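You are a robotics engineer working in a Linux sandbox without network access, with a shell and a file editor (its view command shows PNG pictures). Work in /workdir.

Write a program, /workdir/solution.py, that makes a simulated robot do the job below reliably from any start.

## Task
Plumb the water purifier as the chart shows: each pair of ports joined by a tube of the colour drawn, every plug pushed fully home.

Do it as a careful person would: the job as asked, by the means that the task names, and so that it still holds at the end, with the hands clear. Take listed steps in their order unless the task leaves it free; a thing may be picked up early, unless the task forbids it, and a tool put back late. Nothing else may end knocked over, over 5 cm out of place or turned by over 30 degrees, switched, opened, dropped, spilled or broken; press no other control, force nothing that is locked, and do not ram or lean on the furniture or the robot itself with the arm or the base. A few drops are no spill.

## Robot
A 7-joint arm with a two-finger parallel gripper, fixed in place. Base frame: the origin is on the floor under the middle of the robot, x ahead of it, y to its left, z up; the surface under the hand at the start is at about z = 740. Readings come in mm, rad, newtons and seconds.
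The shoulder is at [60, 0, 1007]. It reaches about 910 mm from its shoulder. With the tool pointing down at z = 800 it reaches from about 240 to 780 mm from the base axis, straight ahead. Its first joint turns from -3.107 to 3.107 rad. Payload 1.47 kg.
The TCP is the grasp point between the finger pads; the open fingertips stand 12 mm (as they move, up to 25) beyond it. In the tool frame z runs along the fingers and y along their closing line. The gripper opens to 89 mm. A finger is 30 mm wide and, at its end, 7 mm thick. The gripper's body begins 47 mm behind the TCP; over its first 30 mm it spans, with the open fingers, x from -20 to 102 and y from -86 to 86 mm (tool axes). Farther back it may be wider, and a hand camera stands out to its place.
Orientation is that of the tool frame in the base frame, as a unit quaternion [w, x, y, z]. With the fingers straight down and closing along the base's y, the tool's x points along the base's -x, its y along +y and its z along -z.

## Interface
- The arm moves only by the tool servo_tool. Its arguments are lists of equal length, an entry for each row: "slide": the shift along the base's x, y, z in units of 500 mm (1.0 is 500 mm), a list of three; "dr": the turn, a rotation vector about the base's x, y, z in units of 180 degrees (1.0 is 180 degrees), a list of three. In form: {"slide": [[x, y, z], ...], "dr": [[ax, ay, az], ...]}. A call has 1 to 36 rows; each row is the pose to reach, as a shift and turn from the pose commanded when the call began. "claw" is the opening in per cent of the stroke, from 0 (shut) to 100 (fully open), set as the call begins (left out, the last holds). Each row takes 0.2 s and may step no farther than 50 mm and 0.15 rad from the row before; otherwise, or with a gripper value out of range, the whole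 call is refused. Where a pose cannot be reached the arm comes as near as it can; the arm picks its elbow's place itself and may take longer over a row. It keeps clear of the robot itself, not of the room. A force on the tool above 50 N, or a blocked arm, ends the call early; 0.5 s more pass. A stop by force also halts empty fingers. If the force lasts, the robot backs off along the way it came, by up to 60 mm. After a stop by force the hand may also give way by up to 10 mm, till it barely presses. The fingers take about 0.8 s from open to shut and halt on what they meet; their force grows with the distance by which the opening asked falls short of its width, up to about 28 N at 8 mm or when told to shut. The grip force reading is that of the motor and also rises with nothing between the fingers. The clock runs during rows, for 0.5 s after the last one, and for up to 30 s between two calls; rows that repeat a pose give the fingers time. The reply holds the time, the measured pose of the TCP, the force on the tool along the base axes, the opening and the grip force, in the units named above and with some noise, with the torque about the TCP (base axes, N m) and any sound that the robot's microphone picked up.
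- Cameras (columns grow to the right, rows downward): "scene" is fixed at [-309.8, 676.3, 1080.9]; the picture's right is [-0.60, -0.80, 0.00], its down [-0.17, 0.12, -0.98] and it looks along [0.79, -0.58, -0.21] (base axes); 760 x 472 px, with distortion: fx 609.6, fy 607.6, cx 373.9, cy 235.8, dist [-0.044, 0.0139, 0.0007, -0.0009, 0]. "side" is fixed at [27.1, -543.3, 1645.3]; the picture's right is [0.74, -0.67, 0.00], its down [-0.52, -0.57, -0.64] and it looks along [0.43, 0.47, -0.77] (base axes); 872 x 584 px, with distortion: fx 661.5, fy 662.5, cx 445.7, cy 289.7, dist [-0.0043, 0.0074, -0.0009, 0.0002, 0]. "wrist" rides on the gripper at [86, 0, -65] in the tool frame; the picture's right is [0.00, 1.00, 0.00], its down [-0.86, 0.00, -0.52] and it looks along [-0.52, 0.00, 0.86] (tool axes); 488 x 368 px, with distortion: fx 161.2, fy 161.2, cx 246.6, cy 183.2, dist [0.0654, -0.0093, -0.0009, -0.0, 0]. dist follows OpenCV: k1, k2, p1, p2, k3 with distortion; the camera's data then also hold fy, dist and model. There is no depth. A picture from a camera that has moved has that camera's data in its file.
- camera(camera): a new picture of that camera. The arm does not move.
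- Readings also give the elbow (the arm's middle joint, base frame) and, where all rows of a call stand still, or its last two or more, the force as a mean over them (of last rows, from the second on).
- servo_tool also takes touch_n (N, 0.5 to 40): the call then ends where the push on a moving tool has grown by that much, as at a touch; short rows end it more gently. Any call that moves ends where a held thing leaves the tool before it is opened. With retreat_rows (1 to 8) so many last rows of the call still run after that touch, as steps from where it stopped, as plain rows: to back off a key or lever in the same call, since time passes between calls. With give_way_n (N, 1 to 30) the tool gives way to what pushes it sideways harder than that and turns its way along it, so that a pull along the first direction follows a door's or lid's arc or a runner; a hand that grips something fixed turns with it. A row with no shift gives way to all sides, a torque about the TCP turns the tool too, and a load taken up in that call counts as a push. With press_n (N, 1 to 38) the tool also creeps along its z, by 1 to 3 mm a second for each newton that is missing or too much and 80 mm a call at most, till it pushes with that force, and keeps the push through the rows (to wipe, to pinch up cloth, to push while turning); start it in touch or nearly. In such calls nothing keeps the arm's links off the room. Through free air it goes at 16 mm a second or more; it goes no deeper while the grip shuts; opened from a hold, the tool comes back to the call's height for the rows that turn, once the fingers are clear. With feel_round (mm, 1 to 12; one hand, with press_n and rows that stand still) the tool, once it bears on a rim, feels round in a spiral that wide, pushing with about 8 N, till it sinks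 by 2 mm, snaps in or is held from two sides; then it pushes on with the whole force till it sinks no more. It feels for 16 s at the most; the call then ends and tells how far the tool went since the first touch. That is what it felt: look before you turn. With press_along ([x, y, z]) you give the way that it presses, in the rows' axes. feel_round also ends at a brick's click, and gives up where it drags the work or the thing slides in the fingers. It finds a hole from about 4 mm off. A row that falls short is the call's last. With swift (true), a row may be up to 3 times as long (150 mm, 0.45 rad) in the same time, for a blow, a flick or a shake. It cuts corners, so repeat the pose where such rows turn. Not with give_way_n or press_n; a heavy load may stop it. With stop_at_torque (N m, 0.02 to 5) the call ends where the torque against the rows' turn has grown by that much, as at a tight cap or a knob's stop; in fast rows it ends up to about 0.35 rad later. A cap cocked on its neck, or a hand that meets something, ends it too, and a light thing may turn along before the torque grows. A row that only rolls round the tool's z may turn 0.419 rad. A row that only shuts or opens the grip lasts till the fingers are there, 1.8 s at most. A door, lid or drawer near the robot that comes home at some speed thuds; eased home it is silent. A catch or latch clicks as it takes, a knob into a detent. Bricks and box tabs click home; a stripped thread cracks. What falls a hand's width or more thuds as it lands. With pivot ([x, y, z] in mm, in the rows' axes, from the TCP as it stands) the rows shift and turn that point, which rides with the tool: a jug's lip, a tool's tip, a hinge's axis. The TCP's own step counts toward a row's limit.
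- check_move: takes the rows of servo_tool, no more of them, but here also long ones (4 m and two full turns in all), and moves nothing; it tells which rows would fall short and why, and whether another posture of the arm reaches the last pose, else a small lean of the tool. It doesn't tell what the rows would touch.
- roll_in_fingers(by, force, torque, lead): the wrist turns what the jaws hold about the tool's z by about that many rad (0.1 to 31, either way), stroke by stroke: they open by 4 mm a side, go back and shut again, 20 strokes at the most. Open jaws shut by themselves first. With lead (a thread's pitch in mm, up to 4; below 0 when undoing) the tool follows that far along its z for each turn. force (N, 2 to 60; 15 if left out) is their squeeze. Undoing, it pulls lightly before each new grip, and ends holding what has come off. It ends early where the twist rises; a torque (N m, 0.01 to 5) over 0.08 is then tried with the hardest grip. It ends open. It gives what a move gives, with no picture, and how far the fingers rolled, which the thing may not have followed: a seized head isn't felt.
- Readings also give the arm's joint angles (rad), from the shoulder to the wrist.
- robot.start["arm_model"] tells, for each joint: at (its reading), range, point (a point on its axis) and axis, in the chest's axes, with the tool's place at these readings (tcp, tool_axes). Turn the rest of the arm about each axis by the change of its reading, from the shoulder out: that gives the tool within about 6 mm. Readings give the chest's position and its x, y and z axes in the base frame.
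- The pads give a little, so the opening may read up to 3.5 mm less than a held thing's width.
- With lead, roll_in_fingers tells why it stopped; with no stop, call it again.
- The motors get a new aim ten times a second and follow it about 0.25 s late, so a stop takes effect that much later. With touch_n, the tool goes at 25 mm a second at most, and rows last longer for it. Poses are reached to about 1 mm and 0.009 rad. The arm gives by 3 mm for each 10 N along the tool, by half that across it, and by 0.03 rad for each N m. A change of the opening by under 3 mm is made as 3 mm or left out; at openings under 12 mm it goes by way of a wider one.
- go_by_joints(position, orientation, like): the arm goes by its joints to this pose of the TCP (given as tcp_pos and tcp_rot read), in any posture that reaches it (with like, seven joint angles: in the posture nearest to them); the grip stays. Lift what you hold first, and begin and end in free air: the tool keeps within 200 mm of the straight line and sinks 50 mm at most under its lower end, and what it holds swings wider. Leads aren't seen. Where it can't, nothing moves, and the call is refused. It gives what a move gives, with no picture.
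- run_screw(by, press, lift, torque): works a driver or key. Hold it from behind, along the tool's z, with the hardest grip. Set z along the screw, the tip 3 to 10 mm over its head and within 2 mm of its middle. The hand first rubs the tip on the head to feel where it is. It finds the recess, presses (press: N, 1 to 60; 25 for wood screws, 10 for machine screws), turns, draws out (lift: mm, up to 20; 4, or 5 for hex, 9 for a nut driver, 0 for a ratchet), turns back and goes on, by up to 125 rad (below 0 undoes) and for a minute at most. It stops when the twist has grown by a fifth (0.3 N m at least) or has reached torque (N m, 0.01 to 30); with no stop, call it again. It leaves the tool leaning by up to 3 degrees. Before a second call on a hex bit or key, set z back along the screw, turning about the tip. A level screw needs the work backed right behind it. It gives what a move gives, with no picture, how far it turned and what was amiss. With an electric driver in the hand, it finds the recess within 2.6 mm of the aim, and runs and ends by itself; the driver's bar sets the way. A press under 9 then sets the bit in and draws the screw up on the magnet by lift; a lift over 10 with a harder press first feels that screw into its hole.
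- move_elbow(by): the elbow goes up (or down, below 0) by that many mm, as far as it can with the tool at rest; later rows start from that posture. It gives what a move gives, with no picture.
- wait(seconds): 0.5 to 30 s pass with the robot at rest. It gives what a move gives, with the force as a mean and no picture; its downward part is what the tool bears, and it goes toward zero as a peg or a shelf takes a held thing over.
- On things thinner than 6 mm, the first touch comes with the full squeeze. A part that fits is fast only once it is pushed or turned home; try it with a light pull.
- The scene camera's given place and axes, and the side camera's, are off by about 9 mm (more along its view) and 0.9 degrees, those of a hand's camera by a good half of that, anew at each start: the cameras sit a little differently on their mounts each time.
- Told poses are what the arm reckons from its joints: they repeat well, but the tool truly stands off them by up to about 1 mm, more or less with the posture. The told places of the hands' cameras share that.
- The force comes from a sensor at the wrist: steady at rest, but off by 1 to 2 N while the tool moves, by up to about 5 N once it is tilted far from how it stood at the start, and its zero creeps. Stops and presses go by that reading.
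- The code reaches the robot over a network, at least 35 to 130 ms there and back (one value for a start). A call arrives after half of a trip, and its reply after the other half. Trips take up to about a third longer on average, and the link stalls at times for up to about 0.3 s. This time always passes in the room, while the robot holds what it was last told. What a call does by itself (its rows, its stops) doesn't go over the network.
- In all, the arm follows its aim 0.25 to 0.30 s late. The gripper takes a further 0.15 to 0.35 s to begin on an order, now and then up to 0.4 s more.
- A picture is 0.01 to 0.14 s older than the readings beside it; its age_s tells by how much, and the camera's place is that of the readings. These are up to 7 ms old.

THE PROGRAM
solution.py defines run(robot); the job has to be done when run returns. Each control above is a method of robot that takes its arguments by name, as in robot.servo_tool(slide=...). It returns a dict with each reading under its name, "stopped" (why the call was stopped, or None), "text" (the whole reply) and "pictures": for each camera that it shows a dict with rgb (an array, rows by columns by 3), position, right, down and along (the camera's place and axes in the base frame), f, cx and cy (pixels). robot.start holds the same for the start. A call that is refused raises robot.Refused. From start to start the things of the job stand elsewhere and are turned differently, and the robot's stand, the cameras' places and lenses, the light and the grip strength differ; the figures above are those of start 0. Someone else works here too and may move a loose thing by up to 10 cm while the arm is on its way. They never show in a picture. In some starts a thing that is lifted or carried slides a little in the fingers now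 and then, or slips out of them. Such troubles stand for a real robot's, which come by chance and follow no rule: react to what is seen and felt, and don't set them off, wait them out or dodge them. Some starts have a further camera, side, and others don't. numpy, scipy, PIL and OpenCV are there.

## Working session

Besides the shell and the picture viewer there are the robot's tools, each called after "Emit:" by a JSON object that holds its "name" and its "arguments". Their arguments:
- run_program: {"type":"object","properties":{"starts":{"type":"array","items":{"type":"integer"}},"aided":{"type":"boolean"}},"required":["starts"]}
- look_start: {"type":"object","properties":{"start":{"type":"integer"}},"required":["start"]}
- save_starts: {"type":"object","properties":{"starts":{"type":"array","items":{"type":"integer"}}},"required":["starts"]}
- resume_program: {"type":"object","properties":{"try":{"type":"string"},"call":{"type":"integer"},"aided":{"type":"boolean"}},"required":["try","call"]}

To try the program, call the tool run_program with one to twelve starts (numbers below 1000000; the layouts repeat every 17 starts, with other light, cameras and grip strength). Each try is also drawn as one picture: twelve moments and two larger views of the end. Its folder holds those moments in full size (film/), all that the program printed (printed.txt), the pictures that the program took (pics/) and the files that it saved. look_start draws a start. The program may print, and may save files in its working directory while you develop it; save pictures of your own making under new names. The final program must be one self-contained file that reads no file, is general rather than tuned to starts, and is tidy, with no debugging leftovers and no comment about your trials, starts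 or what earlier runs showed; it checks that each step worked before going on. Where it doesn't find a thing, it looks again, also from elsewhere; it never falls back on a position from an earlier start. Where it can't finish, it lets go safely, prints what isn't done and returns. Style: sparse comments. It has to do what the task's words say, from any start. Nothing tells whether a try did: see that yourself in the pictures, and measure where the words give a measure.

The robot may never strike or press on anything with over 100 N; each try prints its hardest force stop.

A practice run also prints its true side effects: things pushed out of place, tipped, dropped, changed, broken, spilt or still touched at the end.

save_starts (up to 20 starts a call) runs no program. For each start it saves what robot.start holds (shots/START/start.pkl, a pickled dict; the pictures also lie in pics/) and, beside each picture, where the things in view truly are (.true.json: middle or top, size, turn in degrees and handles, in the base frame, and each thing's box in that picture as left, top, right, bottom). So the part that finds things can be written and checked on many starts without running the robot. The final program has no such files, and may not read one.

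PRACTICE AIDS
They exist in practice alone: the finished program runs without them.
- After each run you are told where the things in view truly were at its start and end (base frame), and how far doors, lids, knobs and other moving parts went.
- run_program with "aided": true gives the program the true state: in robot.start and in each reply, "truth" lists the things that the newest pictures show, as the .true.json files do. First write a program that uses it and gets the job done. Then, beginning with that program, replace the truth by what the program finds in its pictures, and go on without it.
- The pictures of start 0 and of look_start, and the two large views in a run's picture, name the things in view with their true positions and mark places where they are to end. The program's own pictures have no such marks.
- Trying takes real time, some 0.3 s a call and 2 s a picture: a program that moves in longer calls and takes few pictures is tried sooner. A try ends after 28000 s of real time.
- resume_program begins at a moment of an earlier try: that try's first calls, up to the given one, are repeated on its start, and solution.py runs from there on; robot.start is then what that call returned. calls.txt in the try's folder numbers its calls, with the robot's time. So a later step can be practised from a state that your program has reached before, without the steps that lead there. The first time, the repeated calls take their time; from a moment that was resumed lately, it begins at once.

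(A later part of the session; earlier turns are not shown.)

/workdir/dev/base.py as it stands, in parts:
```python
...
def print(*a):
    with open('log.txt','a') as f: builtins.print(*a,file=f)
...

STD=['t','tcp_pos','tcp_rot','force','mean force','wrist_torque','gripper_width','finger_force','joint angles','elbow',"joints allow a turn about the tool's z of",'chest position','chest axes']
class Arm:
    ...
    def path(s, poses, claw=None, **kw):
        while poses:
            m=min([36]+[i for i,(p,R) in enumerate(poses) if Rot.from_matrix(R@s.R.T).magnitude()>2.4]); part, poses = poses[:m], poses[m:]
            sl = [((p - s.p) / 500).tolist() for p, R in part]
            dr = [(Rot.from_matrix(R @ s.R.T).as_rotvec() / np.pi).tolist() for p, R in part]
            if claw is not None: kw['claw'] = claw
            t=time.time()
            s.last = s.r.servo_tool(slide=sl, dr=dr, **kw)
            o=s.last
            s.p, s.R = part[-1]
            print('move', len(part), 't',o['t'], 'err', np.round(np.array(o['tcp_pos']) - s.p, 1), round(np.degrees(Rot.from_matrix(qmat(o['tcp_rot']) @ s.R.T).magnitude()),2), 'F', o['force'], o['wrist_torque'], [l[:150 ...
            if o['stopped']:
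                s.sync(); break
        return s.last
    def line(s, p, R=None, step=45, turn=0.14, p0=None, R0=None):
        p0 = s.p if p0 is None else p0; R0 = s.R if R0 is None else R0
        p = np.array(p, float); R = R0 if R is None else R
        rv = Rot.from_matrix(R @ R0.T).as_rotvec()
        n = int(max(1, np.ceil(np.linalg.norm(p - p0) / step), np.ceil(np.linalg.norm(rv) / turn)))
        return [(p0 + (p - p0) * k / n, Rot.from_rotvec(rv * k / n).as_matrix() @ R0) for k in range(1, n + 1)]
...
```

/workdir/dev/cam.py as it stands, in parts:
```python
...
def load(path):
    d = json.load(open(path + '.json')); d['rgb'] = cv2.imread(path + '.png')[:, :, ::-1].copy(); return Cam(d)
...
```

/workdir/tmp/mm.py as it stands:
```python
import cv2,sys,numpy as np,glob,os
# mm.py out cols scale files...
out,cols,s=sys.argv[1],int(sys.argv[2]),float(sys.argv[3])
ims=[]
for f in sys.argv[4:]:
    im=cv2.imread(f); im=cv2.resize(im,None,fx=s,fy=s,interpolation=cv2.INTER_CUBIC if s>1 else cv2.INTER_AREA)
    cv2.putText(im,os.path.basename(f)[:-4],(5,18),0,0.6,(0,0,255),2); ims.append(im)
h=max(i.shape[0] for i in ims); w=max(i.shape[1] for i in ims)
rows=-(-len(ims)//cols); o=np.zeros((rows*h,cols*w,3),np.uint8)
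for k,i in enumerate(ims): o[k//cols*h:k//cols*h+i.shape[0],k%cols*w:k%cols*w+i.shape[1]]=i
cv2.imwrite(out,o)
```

View /workdir/tmp/a.png

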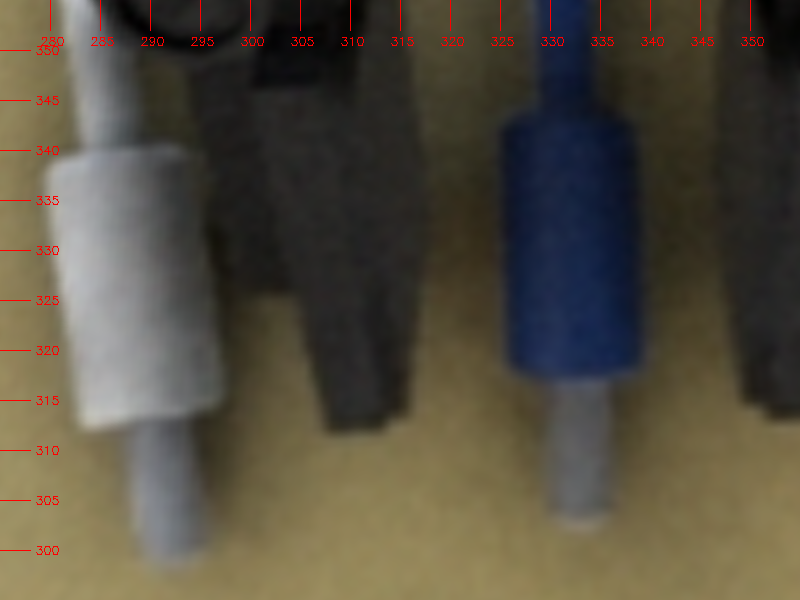

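```bash
cd /workdir && python3 - <<'E'
import json,glob,numpy as np,cv2
ims=[]
for s in range(17):
    im=np.full((300,520,3),(90,180,200),np.uint8); P=lambda p:(int((520-p[1])/2),int((800-p[0])/2))
    for f in sorted(glob.glob(f'/workdir/shots/{s}/pics/*.true.json')):
        T=json.load(open(f))
        for t in T['things']:
            c={'red':(0,0,220),'white':(255,255,255),'blue':(220,60,0),'black':(0,0,0)}[t['name'].split()[0]]
            if 'plug' in t['name']: cv2.circle(im,P(t['centre']),4,c,-1)
            else: cv2.line(im,P(t['corners'][0]),P(t['corners'][2]),c,2)
    cv2.putText(im,str(s),(240,30),0,0.8,(0,0,0),2); cv2.line(im,P((245,500)),P((245,-500)),(0,0,0),1)
    ims.append(im[10:295])
ims.append(0*ims[0])
cv2.imwrite('/workdir/tmp/a.png',np.vstack([np.hstack(ims[k:k+3]) for k in range(0,18,3)]))
print([k for k in T])
E
```

```text
['time_s', 'things']
```

View /workdir/tmp/a.png

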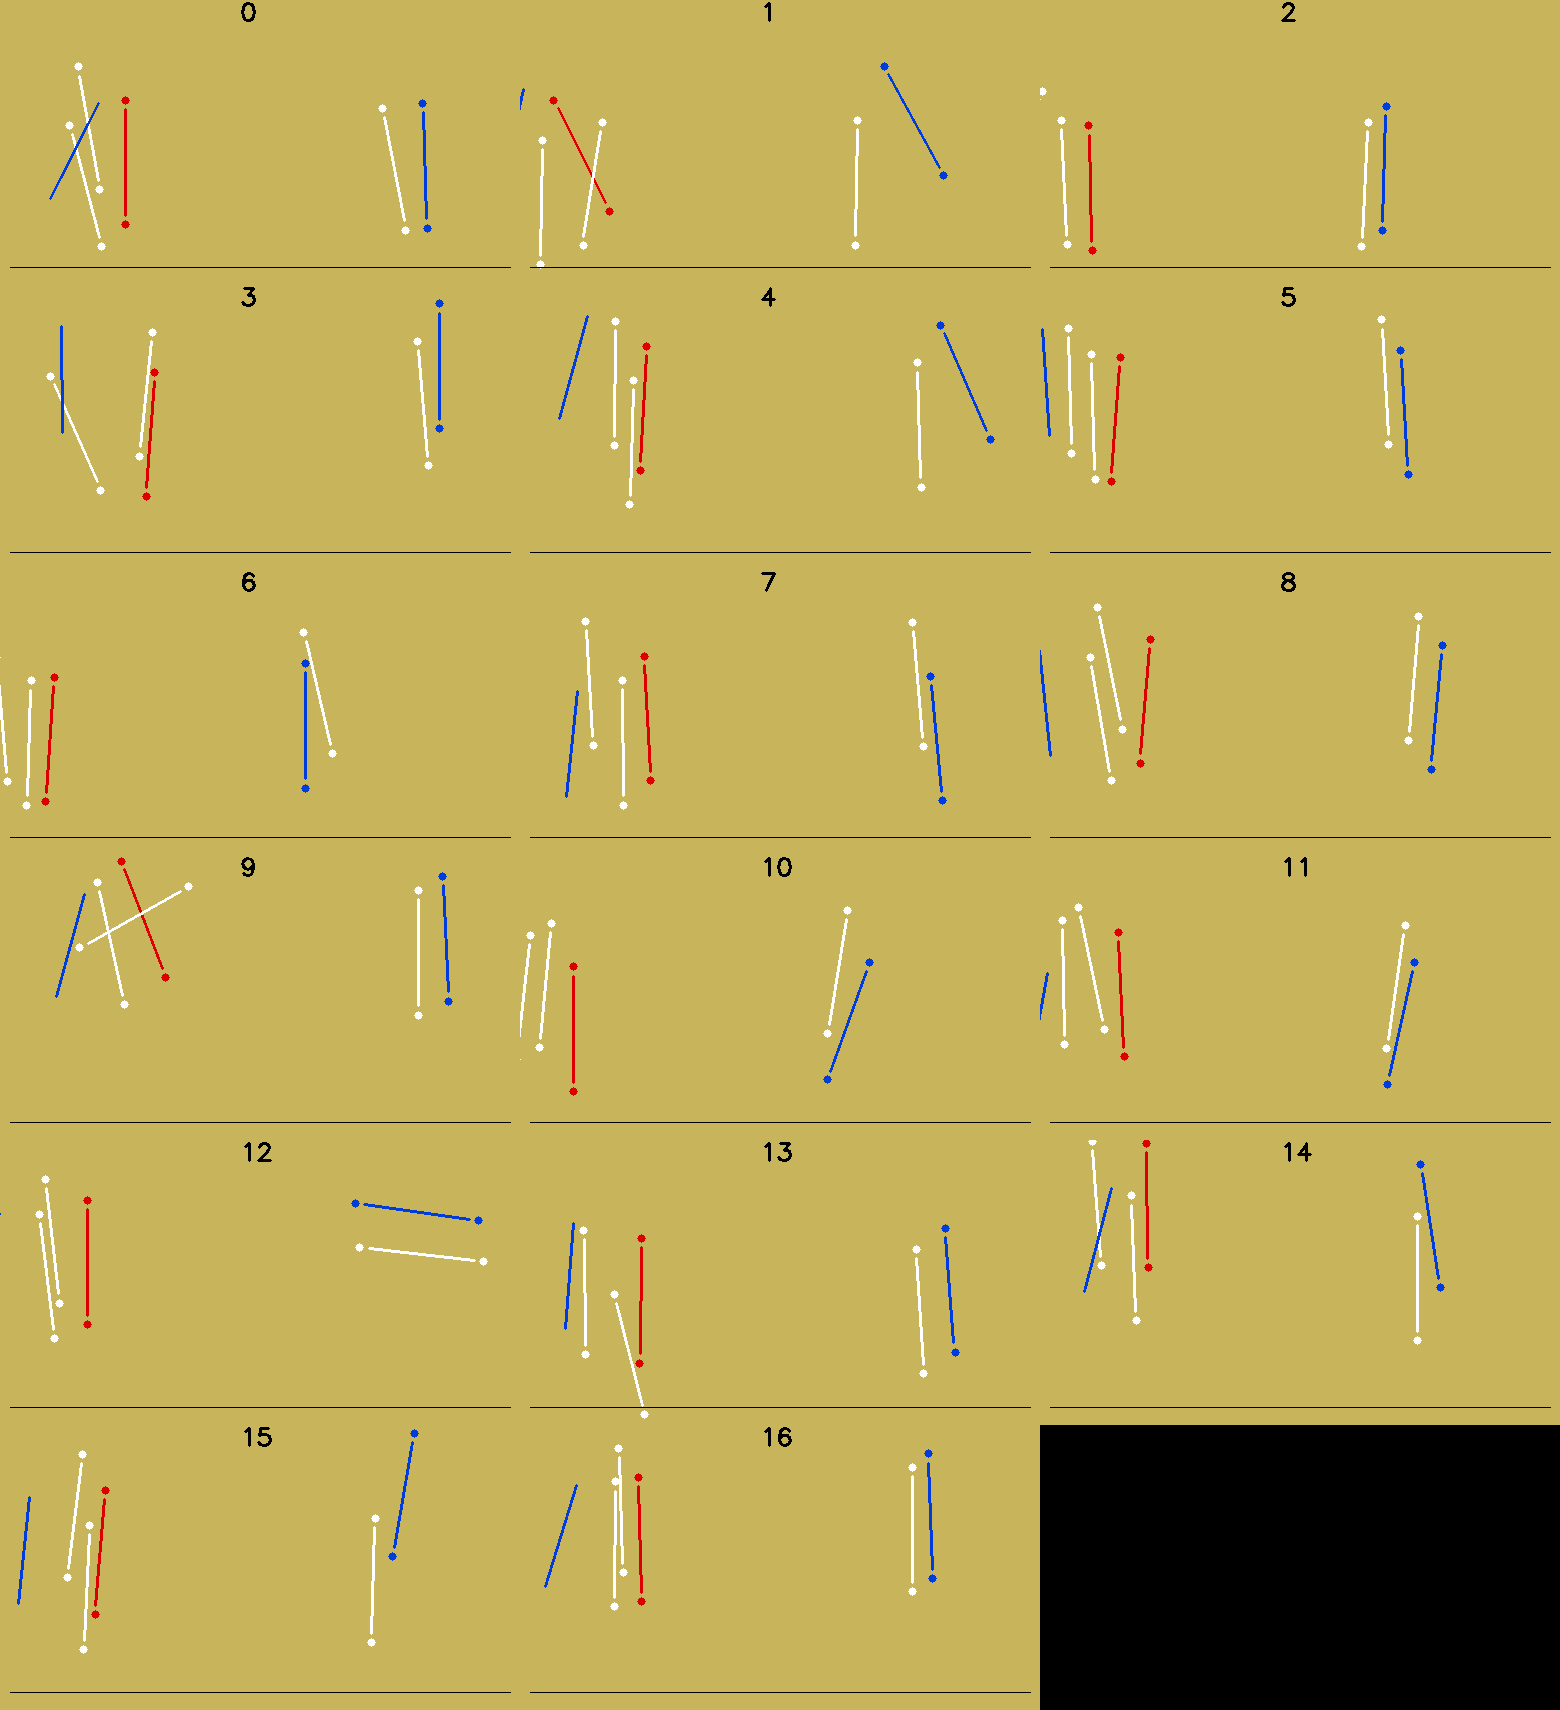

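```bash
cd /workdir && python3 tmp/mm.py tmp/a.png 2 1.6 runs/004_start0/pics/014_wrist.png runs/004_start0/pics/017_wrist.png runs/004_start0/pics/021_wrist.png runs/004_start0/pics/028_wrist.png
```

```text
(no output)
```

View /workdir/tmp/a.png

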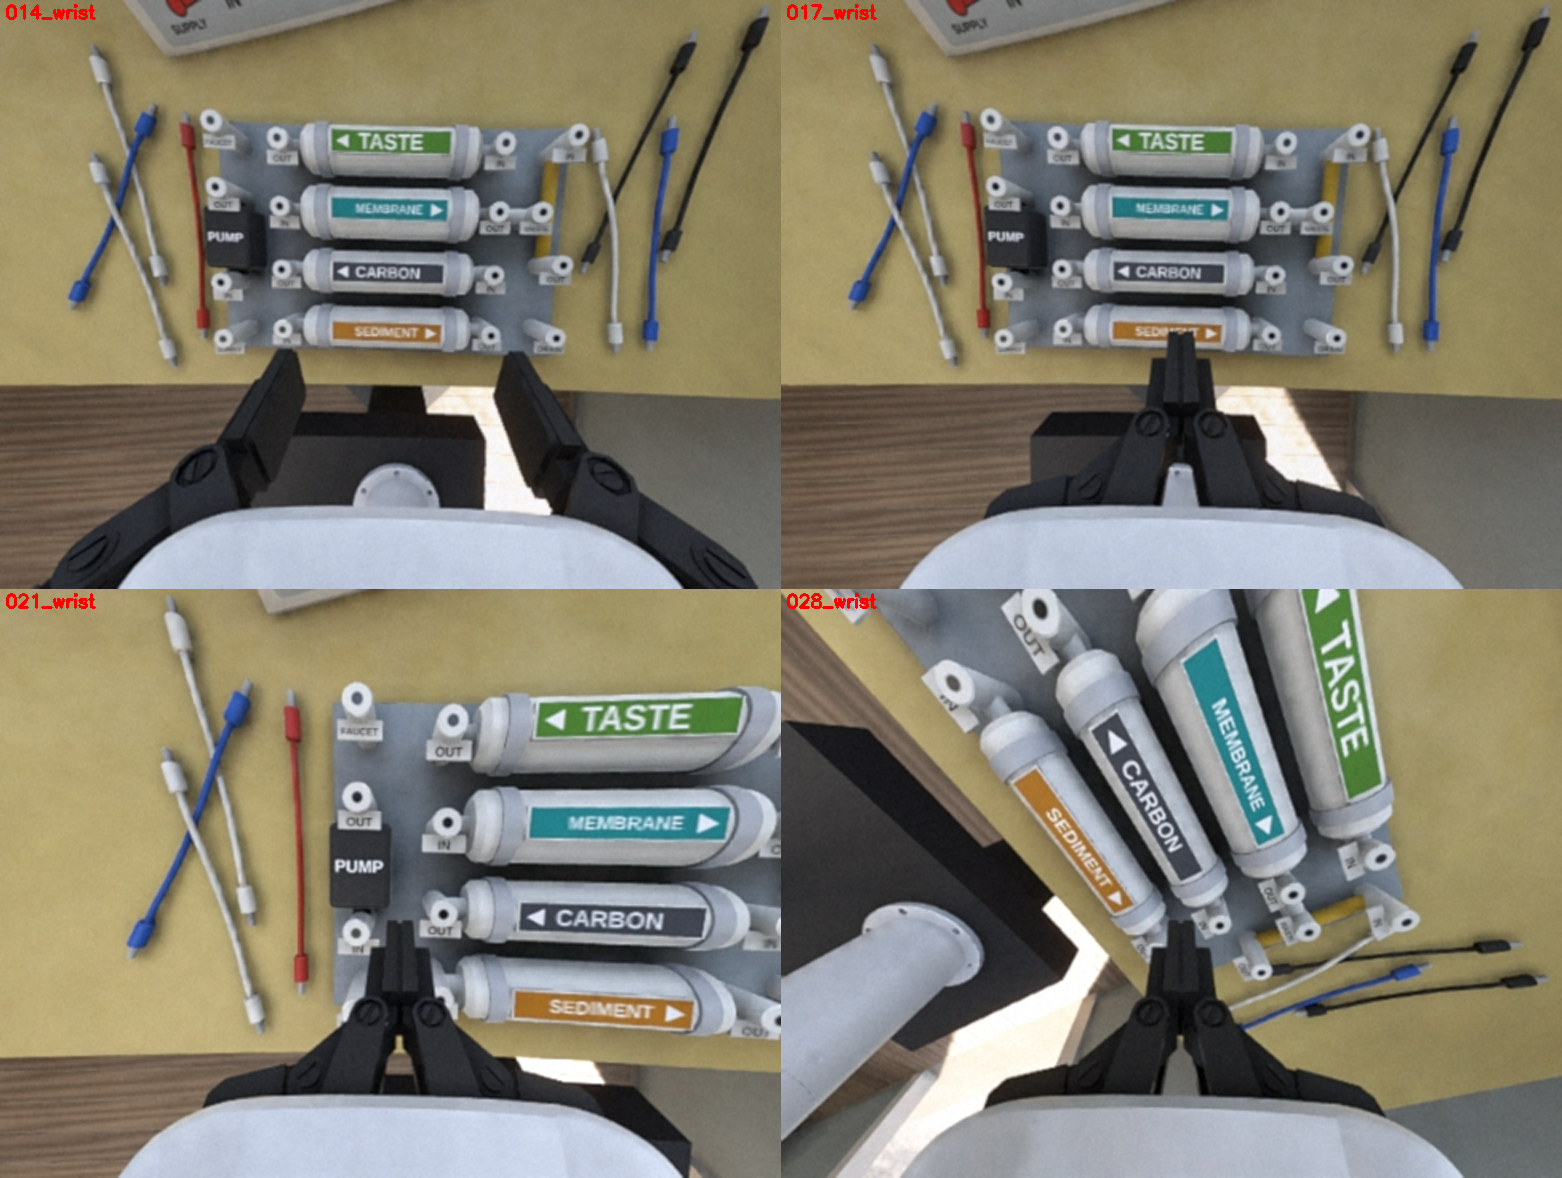

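```bash
mkdir -p /workdir/src && cd /workdir && cat > src/a_core.py <<'E'
"""Plumbs the water purifier: eight tubes, each plug seated in its port and pushed home.

A pose is [x, y, z, heading, tilt]: the hand's camera lies toward `heading`, and the fingers
lean that way by `tilt`. Lengths are in mm, angles in rad.
"""
import itertools

import cv2
import numpy as np
from scipy import ndimage
from scipy.optimize import least_squares, minimize
from scipy.spatial.transform import Rotation

UP = np.array([0.0, 0.0, 1.0])
DEG = np.pi / 180
CAMERA_IN_TOOL = np.array([88.0, 0.0, -68.0])


class Setback(Exception):
    """A step did not work; the caller looks again and retries."""


def unit(v):
    return v / np.linalg.norm(v, axis=-1, keepdims=True)


def wrap(angle):
    return (angle + np.pi) % (2 * np.pi) - np.pi


def level(angle):
    return np.stack([np.cos(angle), np.sin(angle), np.zeros_like(angle)], -1)


def bearing(v):
    return np.arctan2(v[..., 1], v[..., 0])


def span(v):
    return np.hypot(v[..., 0], v[..., 1])


def axes_of(heading, tilt):
    h, c, s = level(heading), np.cos(tilt), np.sin(tilt)
    x, z = h * c + UP * s, h * s - UP * c
    return np.column_stack([x, np.cross(z, x), z])


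def pose_with(in_tool, at, heading, tilt):
    """The pose that brings a point of the tool to `at`, with the heading that the wrist allows."""
    tcp = at - axes_of(heading, tilt) @ np.asarray(in_tool, float)
    return np.r_[tcp, bearing(tcp) + wrap(heading - bearing(tcp)), tilt]


def point_of(pose, in_tool):
    return pose[:3] + np.asarray(in_tool, float) @ axes_of(*pose[3:]).T


def shifted(pose, by):
    return pose + np.r_[by, 0, 0]


def between(a, b, step=45.0, turn=0.125, about=(0, 0, 0)):
    """Poses from a (left out) to b, along which the tool's point `about` goes straight."""
    p, q = point_of(a, about), point_of(b, about)
    swing = np.linalg.norm(b[3:] - a[3:])
    way = np.linalg.norm(q - p) + swing * np.linalg.norm(about)
    count = int(max(1, np.ceil(way / step), np.ceil(swing / turn)))
    poses = []
    for u in np.arange(1, count + 1) / count:
        angles = a[3:] + (b[3:] - a[3:]) * u
        poses.append(np.r_[p + (q - p) * u - axes_of(*angles) @ np.asarray(about, float), angles])
    return poses


class Arm:
    def __init__(self, robot):
        self.robot = robot
        self.reply = robot.start
        self.pose = np.zeros(5)
        self.pose[3] = bearing(np.array(self.reply["tcp_pos"])) - self.reply["joint angles"][6]
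        self.mount = np.zeros(6)
        self.sync()

    @property
    def tcp(self):
        return np.array(self.reply["tcp_pos"], float)

    @property
    def axes(self):
        return Rotation.from_quat(np.roll(self.reply["tcp_rot"], -1)).as_matrix()

    @property
    def force(self):
        return np.array(self.reply["force"], float)

    @property
    def width(self):
        return self.reply["gripper_width"]

    def sync(self):
        """Takes the measured pose as the commanded one."""
        self.commanded = self.axes
        heading = bearing(self.commanded[:, 1]) + np.pi / 2
        heading = self.pose[3] + wrap(heading - self.pose[3])
        z = self.commanded[:, 2]
        self.pose = np.r_[self.tcp, heading, np.arctan2(z @ level(heading), -z[2])]

    def rows(self, poses):
        roll = Rotation.from_matrix(axes_of(*self.pose[3:]).T @ self.commanded).as_rotvec()
        turns = []
        for i, pose in enumerate(poses):
            left = max(0.0, 1 - 0.02 * (i + 1) / (np.linalg.norm(roll) + 1e-9))
            turns.append(axes_of(*pose[3:]) @ Rotation.from_rotvec(roll * left).as_matrix())
        return turns, dict(
            slide=[((pose[:3] - self.pose[:3]) / 500).tolist() for pose in poses],
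            dr=[(Rotation.from_matrix(R @ self.commanded.T).as_rotvec() / np.pi).tolist() for R in turns])

    def follow(self, poses, **options):
        """Runs through the poses; returns why it stopped, or None."""
        poses = list(poses)
        while poses:
            turned = [np.linalg.norm(pose[3:] - self.pose[3:]) > 2.9 for pose in poses[:36]]
            count = turned.index(True) if any(turned) else len(turned)
            part, poses = poses[:count], poses[count:]
            turns, rows = self.rows(part)
            self.reply = self.robot.servo_tool(**rows, **options)
            self.pose, self.commanded = np.array(part[-1], float), turns[-1]
            off = np.linalg.norm(self.tcp - self.pose[:3])
            twist = Rotation.from_matrix(self.axes @ self.commanded.T).magnitude()
            if self.reply["stopped"] or "press_n" in options or off > 2 or twist > 0.02:
                self.sync()
            if self.reply["stopped"]:
                return self.reply["stopped"]
        return None

    def route(self, *poses, **spacing):
        steps = []
        for a, b in zip((self.pose,) + poses, poses):
            steps += between(a, b, **spacing)
        return steps

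    def move(self, *poses, **options):
        return self.follow(self.route(*poses), **options)

    def hurry(self, *poses, **options):
        steps = self.route(*poses, step=80, turn=0.25)
        return self.follow(steps + steps[-1:], swift=True, **options)

    def rest(self, rows, **options):
        return self.follow([self.pose] * rows, **options)

    def look(self):
        return View(self.robot.camera(camera="wrist")["pictures"]["wrist"], self.mount, self.width)


class View:
    """A picture of the wrist camera; `mount` corrects the camera's told place and axes."""

    def __init__(self, picture, mount, opening):
        self.rgb = np.asarray(picture["rgb"], np.float32)
        self.told_place = np.array(picture["position"], float)
        self.told_axes = np.column_stack([picture["right"], picture["down"], picture["along"]])
        self.focal = np.array([picture["f"], picture.get("fy", picture["f"])])
        self.centre = np.array([picture["cx"], picture["cy"]])
        self.dist = np.array(picture.get("dist", np.zeros(5)), float)
        self.set_mount(mount)
        self.clear = self.beside_hand(opening)

    def set_mount(self, mount):
        self.place = self.told_place + self.told_axes @ mount[:3]
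        self.axes = self.told_axes @ Rotation.from_rotvec(mount[3:]).as_matrix()

    def pixels(self, q):
        depth = np.maximum(q[..., 2], 1e-3)
        x, y = q[..., 0] / depth, q[..., 1] / depth
        r = np.minimum(x * x + y * y, 6)
        k1, k2, p1, p2, k3 = self.dist
        gain = 1 + r * (k1 + r * (k2 + r * k3))
        x, y = np.clip(x, -3, 3), np.clip(y, -3, 3)
        return self.centre + self.focal * np.stack([x * gain + 2 * p1 * x * y + p2 * (r + 2 * x * x),
                                                    y * gain + 2 * p2 * x * y + p1 * (r + 2 * y * y)], -1)

    def project(self, points):
        return self.pixels((points - self.place) @ self.axes)

    def beside_hand(self, opening):
        """1 where the picture is not taken up by the hand itself."""
        camera = np.array([[0, 1, 0], [-0.856, 0, -0.517], [-0.517, 0, 0.856]]).T
        clear = np.ones(self.rgb.shape[:2], np.uint8)
        w = opening / 2
        boxes = [((-20, 36), (-60, 60), (-50, -42))]
        for side in (-1, 1):
            boxes.append(((-20, 22), (side * (w - 3), side * (w + 17)), (-30, 32 - 0.14 * opening)))
            boxes.append(((-16, 20), (side * (w - 3), side * (w + 58)), (-50, -14 - 0.1 * opening)))
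        for box in boxes:
            corners = (np.array(list(itertools.product(*box))) - CAMERA_IN_TOOL) @ camera
            cv2.fillConvexPoly(clear, cv2.convexHull(self.pixels(corners).astype(np.int32)), 0)
        return clear.astype(np.float32)

    def sample(self, image, points):
        uv = self.project(points).astype(np.float32)
        flat = uv.reshape(-1, 2)
        padded = np.resize(flat, (-(-len(flat) // 1000), 1000, 2))
        values = cv2.remap(image, padded, None, cv2.INTER_LINEAR, borderMode=cv2.BORDER_CONSTANT)
        return values.reshape((-1,) + image.shape[2:])[:len(flat)].reshape(uv.shape[:-1] + image.shape[2:])


class Grid:
    """A level raster of the base frame: rows run along x, columns along y."""

    def __init__(self, centre, half_x, half_y, pitch):
        self.origin = np.array([centre[0] - half_x, centre[1] - half_y])
        self.pitch, self.z = pitch, centre[2]
        self.shape = (int(2 * half_x / pitch) + 1, int(2 * half_y / pitch) + 1)
        self.points = self.at(np.moveaxis(np.indices(self.shape), 0, -1))

    def at(self, cells):
        xy = self.origin + np.asarray(cells) * self.pitch
        return np.concatenate([xy, np.full(xy.shape[:-1] + (1,), self.z)], -1)

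    def read(self, image, points, outside=0.0):
        cells = (points[..., :2] - self.origin) / self.pitch
        return ndimage.map_coordinates(image, np.moveaxis(cells, -1, 0), order=1, cval=outside)


E
cat > src/b_ports.py <<'E'
POST_HEIGHT = 67.0


def find_holes(view, centre, half_x, half_y, least=0.22):
    """Port holes at the height of `centre`: dark spots within an evenly light ring."""
    grid = Grid(centre, half_x, half_y, 0.8)
    shade = view.sample(view.rgb, grid.points).min(-1)
    seen = ndimage.minimum_filter(view.sample(view.clear, grid.points), 21) > 0.9
    offsets = np.moveaxis(np.indices((23, 23)) - 11, 0, -1) * grid.pitch
    radius, sector = span(offsets), ((bearing(offsets) + np.pi) / (np.pi / 4)).astype(int) % 8

    def mean_over(mask):
        return cv2.filter2D(shade, -1, (mask / mask.sum()).astype(np.float32))

    ring = np.array([mean_over((radius > 6) & (radius < 8.5) & (sector == k)) for k in range(8)])
    score = (ring.min(0) - mean_over(radius < 3) - 0.5 * np.ptp(ring, axis=0)) / (ring.mean(0) + 20) * seen
    holes = []
    for i, j in np.argwhere((score == ndimage.maximum_filter(score, 25)) & (score > least)):
        patch = Grid(grid.at([i, j]), 8, 8, 0.4)
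        tone = view.sample(view.rgb, patch.points).min(-1)
        spot = grid.at([i, j])
        for _ in range(3):
            weight = np.clip(0.85 * ring[:, i, j].mean() - tone, 0, None) * (span(patch.points - spot) < 6)
            spot = np.tensordot(weight, patch.points, 2) / max(weight.sum(), 1e-6)
        holes.append(np.r_[spot, score[i, j]])
    return np.array(holes).reshape(-1, 4)


E
cat > dev/dbg.py <<'E'
import builtins, pickle, time
def log(*a):
    with open('log.txt','a') as f: builtins.print(*a,file=f)
STD=['t','tcp_pos','tcp_rot','force','mean force','wrist_torque','gripper_width','finger_force','joint angles','elbow',"joints allow a turn about the tool's z of",'chest position','chest axes','stops so far']
class Spy:
    def __init__(s, robot):
        s.r=robot; s.start=robot.start; s.Refused=robot.Refused; s.n=0; s.last=robot.start; s.pics=[]
        import sys; s.sys=sys
    def where(s):
        f=s.sys._getframe(2); names=[]
        while f and f.f_code.co_name!='run':
            if f.f_code.co_name not in ('follow','move','hurry','rest','look','<lambda>','call','<listcomp>'): names.append(f.f_code.co_name)
            f=f.f_back
        return names[0] if names else ''
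    def __getattr__(s, name):
        def call(**kw):
            s.n+=1; w=s.where()
            try: o=getattr(s.r,name)(**kw)
            except s.Refused as e:
                log(s.n,w,name,'REFUSED',e); raise
            if name=='camera':
                d=dict(o['pictures'][kw['camera']]); d['rgb']=np.array(d['rgb'],np.uint8)
                rec=dict(n=s.n,tag=w,pic=d,tcp=s.last['tcp_pos'],rot=s.last['tcp_rot'],w=s.last['gripper_width'],truth=o.get('truth'),t=s.last['t'])
                with open('views.pkl','ab') as f: pickle.dump(rec,f)
                log(s.n,w,'pic')
            elif name=='check_move': log(s.n,w,'check',o['text'][:300].replace('\n',' | '))
            else:
                s.last=o
                log(s.n,w,name[:5],len(kw.get('slide',[])),{k:v for k,v in kw.items() if k not in('slide','dr','press_along','swift','position','orientation','like')} or '','t',o['t'],np.round(o['tcp_pos'],1).tolist(),'F',o['force'],'w',o['gripper_width'],'q',np.round(o['joint angles'],2).tolist(),*[l[:110] for l in o['text'].split('\n') if l.split(':')[0] not in STD])
            return o
        return call
E
cat > dev/lib.py <<'E'
import glob,pickle,os,sys
for f in sorted(glob.glob('/workdir/src/*.py')): exec(compile(open(f).read(),f,'exec'))
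def views_of(run):
    out=[]
    with open(run+'/views.pkl','rb') as f:
        while True:
            try: out.append(pickle.load(f))
            except EOFError: return out
def save(path,im): cv2.imwrite(path,np.clip(im,0,255).astype(np.uint8)[:,:,::-1])
def tile(ims,cols):
    h=max(i.shape[0] for i in ims); w=max(i.shape[1] for i in ims); o=np.zeros((-(-len(ims)//cols)*h,cols*w,3),np.float32)
    for k,i in enumerate(ims): o[k//cols*h:k//cols*h+i.shape[0],k%cols*w:k%cols*w+i.shape[1]]=i
    return o
np.set_printoptions(suppress=True,precision=2,linewidth=200)
E
cat > tmp/t.py <<'E'
exec(open('dev/lib.py').read())
L=pickle.load(open('runs/004_start0/log.pkl','rb'))
ims=[]
for l in L[5:8]:
    v=View(l['pic'],np.zeros(6),l['w'])
    for z in (795,807,820):
        h=find_holes(v,np.array([480,0,z]),300,450,0.1); print(z,len(h),np.sort(h[:,3])[::-1][:24])
    ims.append(v.rgb*(0.5+0.5*v.clear[...,None])+[60,0,0]*(1-v.clear[...,None]))
save('tmp/a.png',tile(ims[:2],2))
E
time python3 tmp/t.py
```

```text
795 14 [0.62 0.62 0.61 0.59 0.58 0.58 0.58 0.57 0.55 0.54 0.49 0.49 0.19 0.11]
807 14 [0.61 0.6  0.59 0.58 0.57 0.56 0.56 0.56 0.54 0.52 0.48 0.48 0.2  0.11]
820 13 [0.59 0.57 0.56 0.56 0.54 0.53 0.52 0.52 0.52 0.52 0.47 0.46 0.14]
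795 18 [0.61 0.6  0.6  0.59 0.59 0.59 0.59 0.58 0.57 0.56 0.55 0.54 0.5  0.49 0.45 0.44 0.13 0.11]
807 18 [0.6  0.58 0.58 0.57 0.57 0.57 0.57 0.57 0.55 0.55 0.54 0.54 0.49 0.49 0.44 0.42 0.12 0.1 ]
820 17 [0.57 0.56 0.56 0.55 0.55 0.55 0.54 0.54 0.53 0.53 0.52 0.51 0.48 0.47 0.4  0.4  0.12]
795 11 [0.7  0.69 0.57 0.5  0.38 0.21 0.2  0.16 0.15 0.12 0.1 ]
807 11 [0.68 0.67 0.55 0.49 0.25 0.18 0.18 0.18 0.17 0.17 0.16]
820 13 [0.65 0.65 0.52 0.46 0.2  0.2  0.19 0.18 0.14 0.12 0.11 0.11 0.1 ]
real	0m4.501s
user	0m4.193s
sys	0m0.425s
```

View /workdir/tmp/a.png

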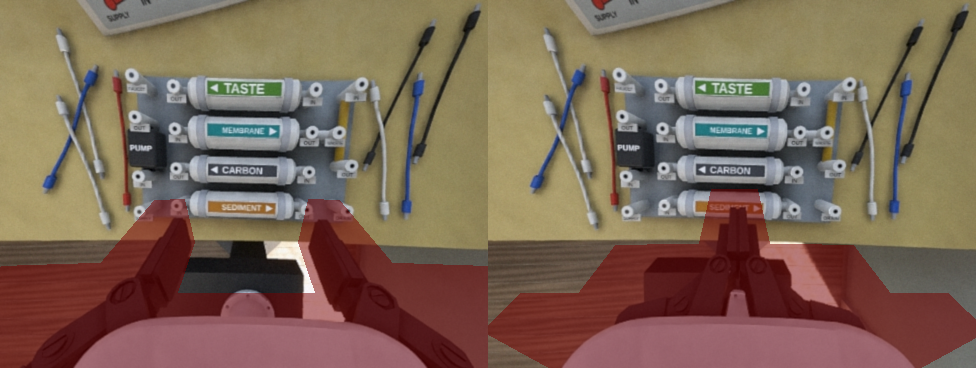

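```bash
cd /workdir && python3 - <<'E'
import re
s=open('src/a_core.py').read()
a=s.index('    def beside_hand'); b=s.index('    def sample')
s=s[:a]+'''    def beside_hand(self, tcp, axes, opening):
        """1 where the picture is not taken up by the hand itself."""
        clear = np.ones(self.rgb.shape[:2], np.uint8)
        w, back = opening / 2, 13 * (opening / 89) ** 2
        boxes = [((-20, 32), (-56, 56), (-50, -44))]
        for side in (-1, 1):
            boxes.append(((-17, 17), (side * (w - 1.5), side * (w + 10)), (-24 - back, 28 - back)))
            boxes.append(((-17, 17), (side * (w - 1.5), side * (w + 19)), (-32 - back, 12 - back)))
            boxes.append(((-10, 12), (side * w, side * (w + 54)), (-50, -24 - back)))
        for box in boxes:
            corners = tcp + np.array(list(itertools.product(*box))) @ axes.T
            cv2.fillConvexPoly(clear, cv2.convexHull(self.project(corners).astype(np.int32)), 0)
        return clear.astype(np.float32)

'''+s[b:]
s=s.replace('def __init__(self, picture, mount, opening):','def __init__(self, picture, mount, tcp, axes, opening):').replace('self.beside_hand(opening)','self.beside_hand(tcp, axes, opening)')
s=s.replace('''        return View(self.robot.camera(camera="wrist")["pictures"]["wrist"], self.mount, self.width)''','''        picture = self.robot.camera(camera="wrist")["pictures"]["wrist"]
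        return View(picture, self.mount, self.tcp, self.axes, self.width)''')
s=s.replace('CAMERA_IN_TOOL = np.array([88.0, 0.0, -68.0])','CAMERA = (88.0, 0.0, -68.0)')
open('src/a_core.py','w').write(s)
E
cat >> src/b_ports.py <<'E'
def board_holes(holes):
    """The biggest cluster of holes, 16 at most."""
    if len(holes) < 2:
        return holes
    apart = span(holes[:, None] - holes[None])
    holes = holes[np.sort(apart, 1)[:, 1] < 110]
    return holes[np.argsort(-holes[:, 3])[:16]]


def name_ports(holes):
    """Names the 16 holes by their place on the board; None if they do not form its pattern."""
    if len(holes) != 16:
        return None
    xy = holes[:, :2] - holes[:, :2].mean(0)
    left = np.linalg.svd(xy)[2][0]
    left *= np.sign(left[1])
    order = np.argsort(-xy @ left)
    if (xy[order[7]] - xy[order[8]]) @ left < 150:
        return None
    ports = {}
    for k, names in enumerate(PORT_ROWS):
        row = order[4 * k:4 * k + 4]
        row = row[np.argsort(xy[row] @ [left[1], -left[0]])]
        gaps = span(np.diff(xy[row], axis=0))
        if gaps.min() < 40 or gaps.max() > 135:
            return None
        ports.update(zip(names, holes[row, :3]))
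    return ports


def adjust(views, ports, mount):
    """Fits the camera's mount and the ports' places to the holes seen in all views."""
    names = list(ports)
    places = np.array([ports[name] for name in names])
    for reach in (25, 4):
        seen = []
        for view in views:
            view.set_mount(mount)
            holes = find_holes(view, places.mean(0), *(np.ptp(places, axis=0)[:2] / 2 + 50), least=0.3)
            if len(holes):
                apart = span(holes[:, None] - places[None])
                near = apart.min(0) < reach
                seen.append((view, np.flatnonzero(near), view.project(holes[apart.argmin(0)[near], :3])))

        def places_of(x):
            return np.c_[x[7:].reshape(-1, 2), np.full(len(names), x[6])]

        def misses(x):
            parts = [x[:6] / [25, 25, 35, 0.05, 0.05, 0.05]]
            for view, which, pixels in seen:
                view.set_mount(x[:6])
                parts.append((view.project(places_of(x)[which]) - pixels).ravel())
            return np.concatenate(parts)

        scale = np.r_[1, 1, 1, 0.005, 0.005, 0.005, np.ones(1 + 2 * len(names))]
        fit = least_squares(misses, np.r_[mount, places[0, 2], places[:, :2].ravel()],
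                            loss="soft_l1", f_scale=0.3, x_scale=scale)
        mount, places = fit.x[:6], places_of(fit.x)
    for view in views:
        view.set_mount(mount)
    sightings = np.bincount(np.concatenate([which for _, which, _ in seen]), minlength=len(names))
    if sightings.min() < 2 or np.median(np.abs(fit.fun)) > 0.6:
        raise Setback("the ports were not seen clearly")
    return dict(zip(names, places)), mount


def survey(arm):
    """Finds the ports and calibrates the wrist camera on them."""
    level_z = 740 + POST_HEIGHT
    spots = [np.array([x, y, level_z]) for x, y in ((470, 40), (470, 220), (470, -160), (600, 40), (380, 40))]
    for attempt in range(10):
        spot = spots.pop(0)
        spots.append(spot)
        arm.hurry(pose_with(CAMERA, spot + UP * (310 - 15 * attempt), 0.0, 12 * DEG), claw=0)
        views = [arm.look()]
        holes = board_holes(find_holes(views[0], spot, 330, 480))
        ports = name_ports(holes)
        if ports:
            break
        if len(holes) > 5 and attempt % 2 == 0:
            spots.insert(0, holes[:, :3].mean(0))
    else:
        raise Setback("the purifier's ports were not found")
    for side, names in ((1, PORT_ROWS[0] + PORT_ROWS[1]), (-1, PORT_ROWS[2] + PORT_ROWS[3])):
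        middle = np.mean([ports[name] for name in names], 0)
        out = side * np.pi / 2
        stations = [(-70, 175, out, 40), (0, 200, 0.0, 10), (-50, 115, -out, -22), (150, 215, -out, 12)]
        if side < 0:
            stations[0] = (-70, 175, out, 40)
        for beside, above, heading, tilt in stations:
            arm.hurry(pose_with(CAMERA, middle + [0, side * beside, above], heading, tilt * DEG))
            views.append(arm.look())
    ports, arm.mount = adjust(views, ports, arm.mount)
    return ports, views


E
sed -i '1i PORT_ROWS = (("SUPPLY", "PUMP IN", "PUMP OUT", "FAUCET"),\n             ("SEDIMENT IN", "CARBON OUT", "MEMBRANE IN", "TASTE OUT"),\n             ("SEDIMENT OUT", "CARBON IN", "MEMBRANE OUT", "TASTE IN"),\n             ("DRAIN", "RESTRICTOR OUT", "WASTE", "RESTRICTOR IN"))' src/b_ports.py
cat > dev/e4.py <<'E'
def run(robot):
    robot=Spy(robot); arm=Arm(robot)
    ports,views=survey(arm)
    log(arm.mount, ports)
    pickle.dump((ports,arm.mount),open('ports.pkl','wb'))
    t=arm.pose+[0,0,0,0,0]; t[0]=1100
    o=robot.check_move(**arm.rows([t])[1]); log(o)
    t=arm.pose+[0,0,0,2.0,0]
    o=robot.check_move(**arm.rows(between(arm.pose,t))[1]); log(o['text'])
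    t=arm.pose+[0,0,10,0,0]
    o=robot.check_move(**arm.rows(between(arm.pose,t))[1]); log(o['text'])
E
cat src/a_core.py src/b_ports.py dev/dbg.py dev/e4.py > solution.py; python3 -c "exec(open('solution.py').read())"
```

```text
(no output)
```

Emit:
{"name": "run_program", "arguments": {"starts": [17,26], "aided": true}}

```text
start 17: the program crashed; ended at 22 s after 19 calls; force stops 0; side effects: none; picture: runs/015_start17/film.png
truly, at the start (base frame, mm): red tube middle [455.0, 270.0, 745.0]; red tube plug middle [331.0, 270.0, 747.0], turned -90.0 degrees; red tube plug middle [579.0, 270.0, 747.0], turned -90.0 degrees; white tube middle [443.0, -273.0, 749.0]; white tube plug middle [320.0, -291.0, 747.0], turned 99.0 degrees; white tube plug middle [564.0, -245.0, 747.0], turned 85.0 degrees; white tube middle [524.0, 342.0, 745.0]; white tube plug middle [401.0, 321.0, 747.0], turned -81.0 degrees; white tube plug middle [647.0, 364.0, 747.0], turned -80.0 degrees; white tube middle [409.0, 348.0, 747.0]; white tube plug middle [288.0, 317.0, 747.0], turned -76.0 degrees; white tube plug middle [529.0, 381.0, 747.0], turned -74.0 degrees; blue tube middle [449.0, -329.0, 745.0]; blue tube plug middle [324.0, -334.0, 747.0], turned -88.0 degrees; blue tube plug middle [573.0, -325.0, 747.0], turned -88.0 degrees; blue tube middle [478.0, 371.0, 746.0]
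truly, at the end (base frame, mm): red tube middle [455.0, 270.0, 745.0]; red tube plug middle [331.0, 270.0, 747.0], turned -90.0 degrees; red tube plug middle [579.0, 270.0, 747.0], turned -90.0 degrees; white tube middle [443.0, -273.0, 749.0]; white tube plug middle [320.0, -291.0, 747.0], turned 99.0 degrees; white tube plug middle [564.0, -245.0, 747.0], turned 85.0 degrees; white tube middle [524.0, 342.0, 745.0]; white tube plug middle [401.0, 321.0, 747.0], turned -81.0 degrees; white tube plug middle [647.0, 364.0, 747.0], turned -80.0 degrees; white tube middle [409.0, 348.0, 747.0]; white tube plug middle [288.0, 317.0, 747.0], turned -76.0 degrees; white tube plug middle [529.0, 381.0, 747.0], turned -74.0 degrees; blue tube middle [449.0, -329.0, 745.0]; blue tube plug middle [324.0, -334.0, 747.0], turned -88.0 degrees; blue tube plug middle [573.0, -325.0, 747.0], turned -88.0 degrees; blue tube middle [478.0, 371.0, 746.0]
Traceback (most recent call last):
  File "solution.py", line 389, in run
    ports,views=survey(arm)
                ~~~~~~^^^^^
  File "solution.py", line 352, in survey
    ports, arm.mount = adjust(views, ports, arm.mount)
                       ~~~~~~^^^^^^^^^^^^^^^^^^^^^^^^^
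  File "solution.py", line 300, in adjust
    apart = span(holes[:, None] - places[None])
                 ~~~~~~~~~~~~~~~^~~~~~~~~~~~~~
ValueError: operands could not be broadcast together with shapes (14,1,4) (1,16,3)

start 26: the program crashed; ended at 26 s after 21 calls; force stops 0; side effects: none; picture: runs/015_start26/film.png
truly, at the start (base frame, mm): red tube middle [653.0, 230.0, 745.0]; red tube plug middle [536.0, 190.0, 747.0], turned -72.0 degrees; red tube plug middle [768.0, 278.0, 747.0], turned -67.0 degrees; white tube middle [585.0, -316.0, 745.0]; white tube plug middle [460.0, -316.0, 747.0], turned -90.0 degrees; white tube plug middle [709.0, -317.0, 747.0], turned -90.0 degrees; white tube middle [604.0, 295.0, 749.0]; white tube plug middle [482.0, 271.0, 747.0], turned 101.0 degrees; white tube plug middle [725.0, 326.0, 747.0], turned 102.0 degrees; white tube middle [658.0, 253.0, 748.0]; white tube plug middle [595.0, 361.0, 747.0], turned -153.0 degrees; white tube plug middle [717.0, 143.0, 749.0], turned -156.0 degrees; blue tube middle [613.0, -371.0, 745.0]; blue tube plug middle [488.0, -376.0, 747.0], turned -87.0 degrees; blue tube plug middle [737.0, -365.0, 747.0], turned -87.0 degrees; blue tube middle [600.0, 377.0, 745.0]
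truly, at the end (base frame, mm): red tube middle [653.0, 230.0, 745.0]; red tube plug middle [536.0, 190.0, 747.0], turned -72.0 degrees; red tube plug middle [768.0, 278.0, 747.0], turned -67.0 degrees; white tube middle [585.0, -316.0, 745.0]; white tube plug middle [460.0, -316.0, 747.0], turned -90.0 degrees; white tube plug middle [709.0, -317.0, 747.0], turned -90.0 degrees; white tube middle [604.0, 295.0, 749.0]; white tube plug middle [482.0, 271.0, 747.0], turned 101.0 degrees; white tube plug middle [725.0, 326.0, 747.0], turned 102.0 degrees; white tube middle [658.0, 253.0, 748.0]; white tube plug middle [595.0, 361.0, 747.0], turned -153.0 degrees; white tube plug middle [717.0, 143.0, 749.0], turned -156.0 degrees; blue tube middle [613.0, -371.0, 745.0]; blue tube plug middle [488.0, -376.0, 747.0], turned -87.0 degrees; blue tube plug middle [737.0, -365.0, 747.0], turned -87.0 degrees; blue tube middle [600.0, 377.0, 745.0]
Traceback (most recent call last):
  File "solution.py", line 389, in run
    ports,views=survey(arm)
                ~~~~~~^^^^^
  File "solution.py", line 342, in survey
    raise Setback("the purifier's ports were not found")
<run_path>.Setback: the purifier's ports were not found
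```

```bash
cd /workdir; for r in $(ls -d runs/* | tail -2); do echo $r; ls -l --time-style=full-iso $r | awk '{print $7,$9}' | tr '\n' ' '; cut -c1-700 $r/log.txt | grep -v ' pic$'; done
```

```text
runs/015_start17
  00:00:00.000000000 calls.txt 20:05:03.828056210 film 00:00:00.000000000 film.png 20:04:55.340055852 log.txt 20:04:55.334120189 pics 20:04:55.468055858 printed.txt 20:04:17.308209341 solution.py 20:04:55.340055852 views.pkl 1 survey servo 11 {'claw': 0} t 2.8 [399.3, 45.3, 1033.9] F [0.0, 0.0, 0.3] w 0.0 q [0.5, -0.65, -0.32, 2.44, -0.16, 1.15, -0.21]
2 survey servo 3 {'claw': 0} t 4.1 [398.5, 39.8, 1031.8] F [0.0, 0.0, 0.2] w 0.0 q [0.34, -0.66, -0.17, 2.48, -0.16, 1.11, 0.26]
4 survey servo 8  t 7.1 [448.5, 76.7, 873.2] F [-0.1, 0.0, -0.2] w 0.0 q [1.44, -0.75, -1.54, 2.49, -0.08, 0.74, -1.58]
6 survey servo 8  t 9.4 [373.8, 170.1, 924.1] F [0.3, 0.0, 0.1] w 0.0 q [0.47, -0.44, 0.07, 2.64, -0.08, 0.8, 0.59]
8 survey servo 8  t 11.8 [449.1, 227.1, 891.8] F [-0.1, -0.4, 0.1] w 0.0 q [0.33, -0.04, 0.07, 2.38, 0.55, 0.73, 1.58]
10 survey servo 4  t 13.4 [448.2, 392.4, 937.4] F [0.2, 0.4, 0.1] w 0.0 q [0.71, 0.43, 0.17, 1.54, -0.21, 1.35, 2.5]
12 survey servo 7  t 15.7 [446.6, -53.0, 873.6] F [0.9, 1.2, 0.2] w 0.0 q [0.35, -0.0, -0.15, 2.42, -0.81, 1.06, 2.3]
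14 survey servo 8  t 18.1 [371.7, -145.8, 924.2] F [0.3, 0.1, 0.3] w 0.0 q [0.51, -0.82, -0.92, 2.64, -0.69, 1.0, 0.08]
16 survey servo 8  t 20.5 [447.1, -203.3, 891.8] F [0.4, 0.7, 0.2] w 0.0 q [1.17, -0.55, -1.4, 2.35, -1.07, 1.12, -1.17]
18 survey servo 4  t 22.2 [447.3, -368.8, 936.8] F [0.1, 0.1, 0.2] w 0.0 q [1.35, -0.94, -1.7, 1.59, -0.73, 1.52, -1.86]
runs/015_start26
  00:00:00.000000000 calls.txt 20:05:06.680056330 film 00:00:00.000000000 film.png 20:04:58.368055980 log.txt 20:04:58.359107953 pics 20:04:58.888056002 printed.txt 20:04:14.814593378 solution.py 20:04:58.368055980 views.pkl 1 survey servo 11 {'claw': 0} t 2.8 [396.5, 39.6, 1039.1] F [-0.4, 0.0, 0.3] w 0.0 q [0.56, -0.68, -0.38, 2.43, -0.21, 1.18, -0.18]
2 survey servo 3 {'claw': 0} t 4.1 [398.1, 40.1, 1031.9] F [-0.3, -0.4, 0.3] w 0.0 q [0.44, -0.67, -0.24, 2.48, -0.22, 1.12, 0.31]
4 survey servo 3 {'claw': 0} t 6.0 [446.2, -33.9, 1017.4] F [-0.6, -0.2, 0.3] w 0.0 q [0.4, -0.52, -0.42, 2.4, -0.24, 1.03, 0.11]
6 survey servo 5 {'claw': 0} t 9.2 [398.3, 219.1, 1002.8] F [-0.6, -0.6, 0.3] w 0.0 q [0.6, -0.38, 0.03, 2.36, -0.13, 0.99, 0.69]
8 survey servo 3 {'claw': 0} t 11.8 [437.7, 122.5, 987.0] F [-0.5, -0.4, 0.1] w 0.0 q [0.5, -0.41, -0.14, 2.44, -0.16, 0.92, 0.45]
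10 survey servo 5 {'claw': 0} t 14.1 [398.2, -160.4, 972.4] F [0.0, -0.5, 0.4] w 0.0 q [0.26, -0.61, -0.68, 2.51, -0.36, 0.95, -0.17]
12 survey servo 3 {'claw': 0} t 16.7 [438.1, -57.8, 957.5] F [-0.5, -0.3, 0.4] w 0.0 q [0.36, -0.49, -0.5, 2.54, -0.28, 0.84, 0.06]
14 survey servo 3 {'claw': 0} t 18.6 [528.2, 40.0, 941.8] F [-0.2, -0.1, 0.0] w 0.0 q [0.52, -0.12, -0.42, 2.3, -0.1, 0.74, 0.16]
16 survey servo 3 {'claw': 0} t 21.3 [485.2, -26.9, 926.7] F [0.1, -0.5, 0.0] w 0.0 q [0.42, -0.26, -0.48, 2.47, -0.17, 0.7, 0.06]
18 survey servo 4 {'claw': 0} t 23.4 [308.5, 40.1, 912.8] F [-0.1, 0.0, -0.2] w 0.0 q [0.37, -1.01, -0.19, 2.99, -0.26, 0.96, 0.38]
20 survey servo 3 {'claw': 0} t 26.1 [397.4, 40.0, 897.7] F [-0.5, -0.4, 0.2] w 0.0 q [0.42, -0.52, -0.3, 2.78, -0.29, 0.67, 0.34]
```

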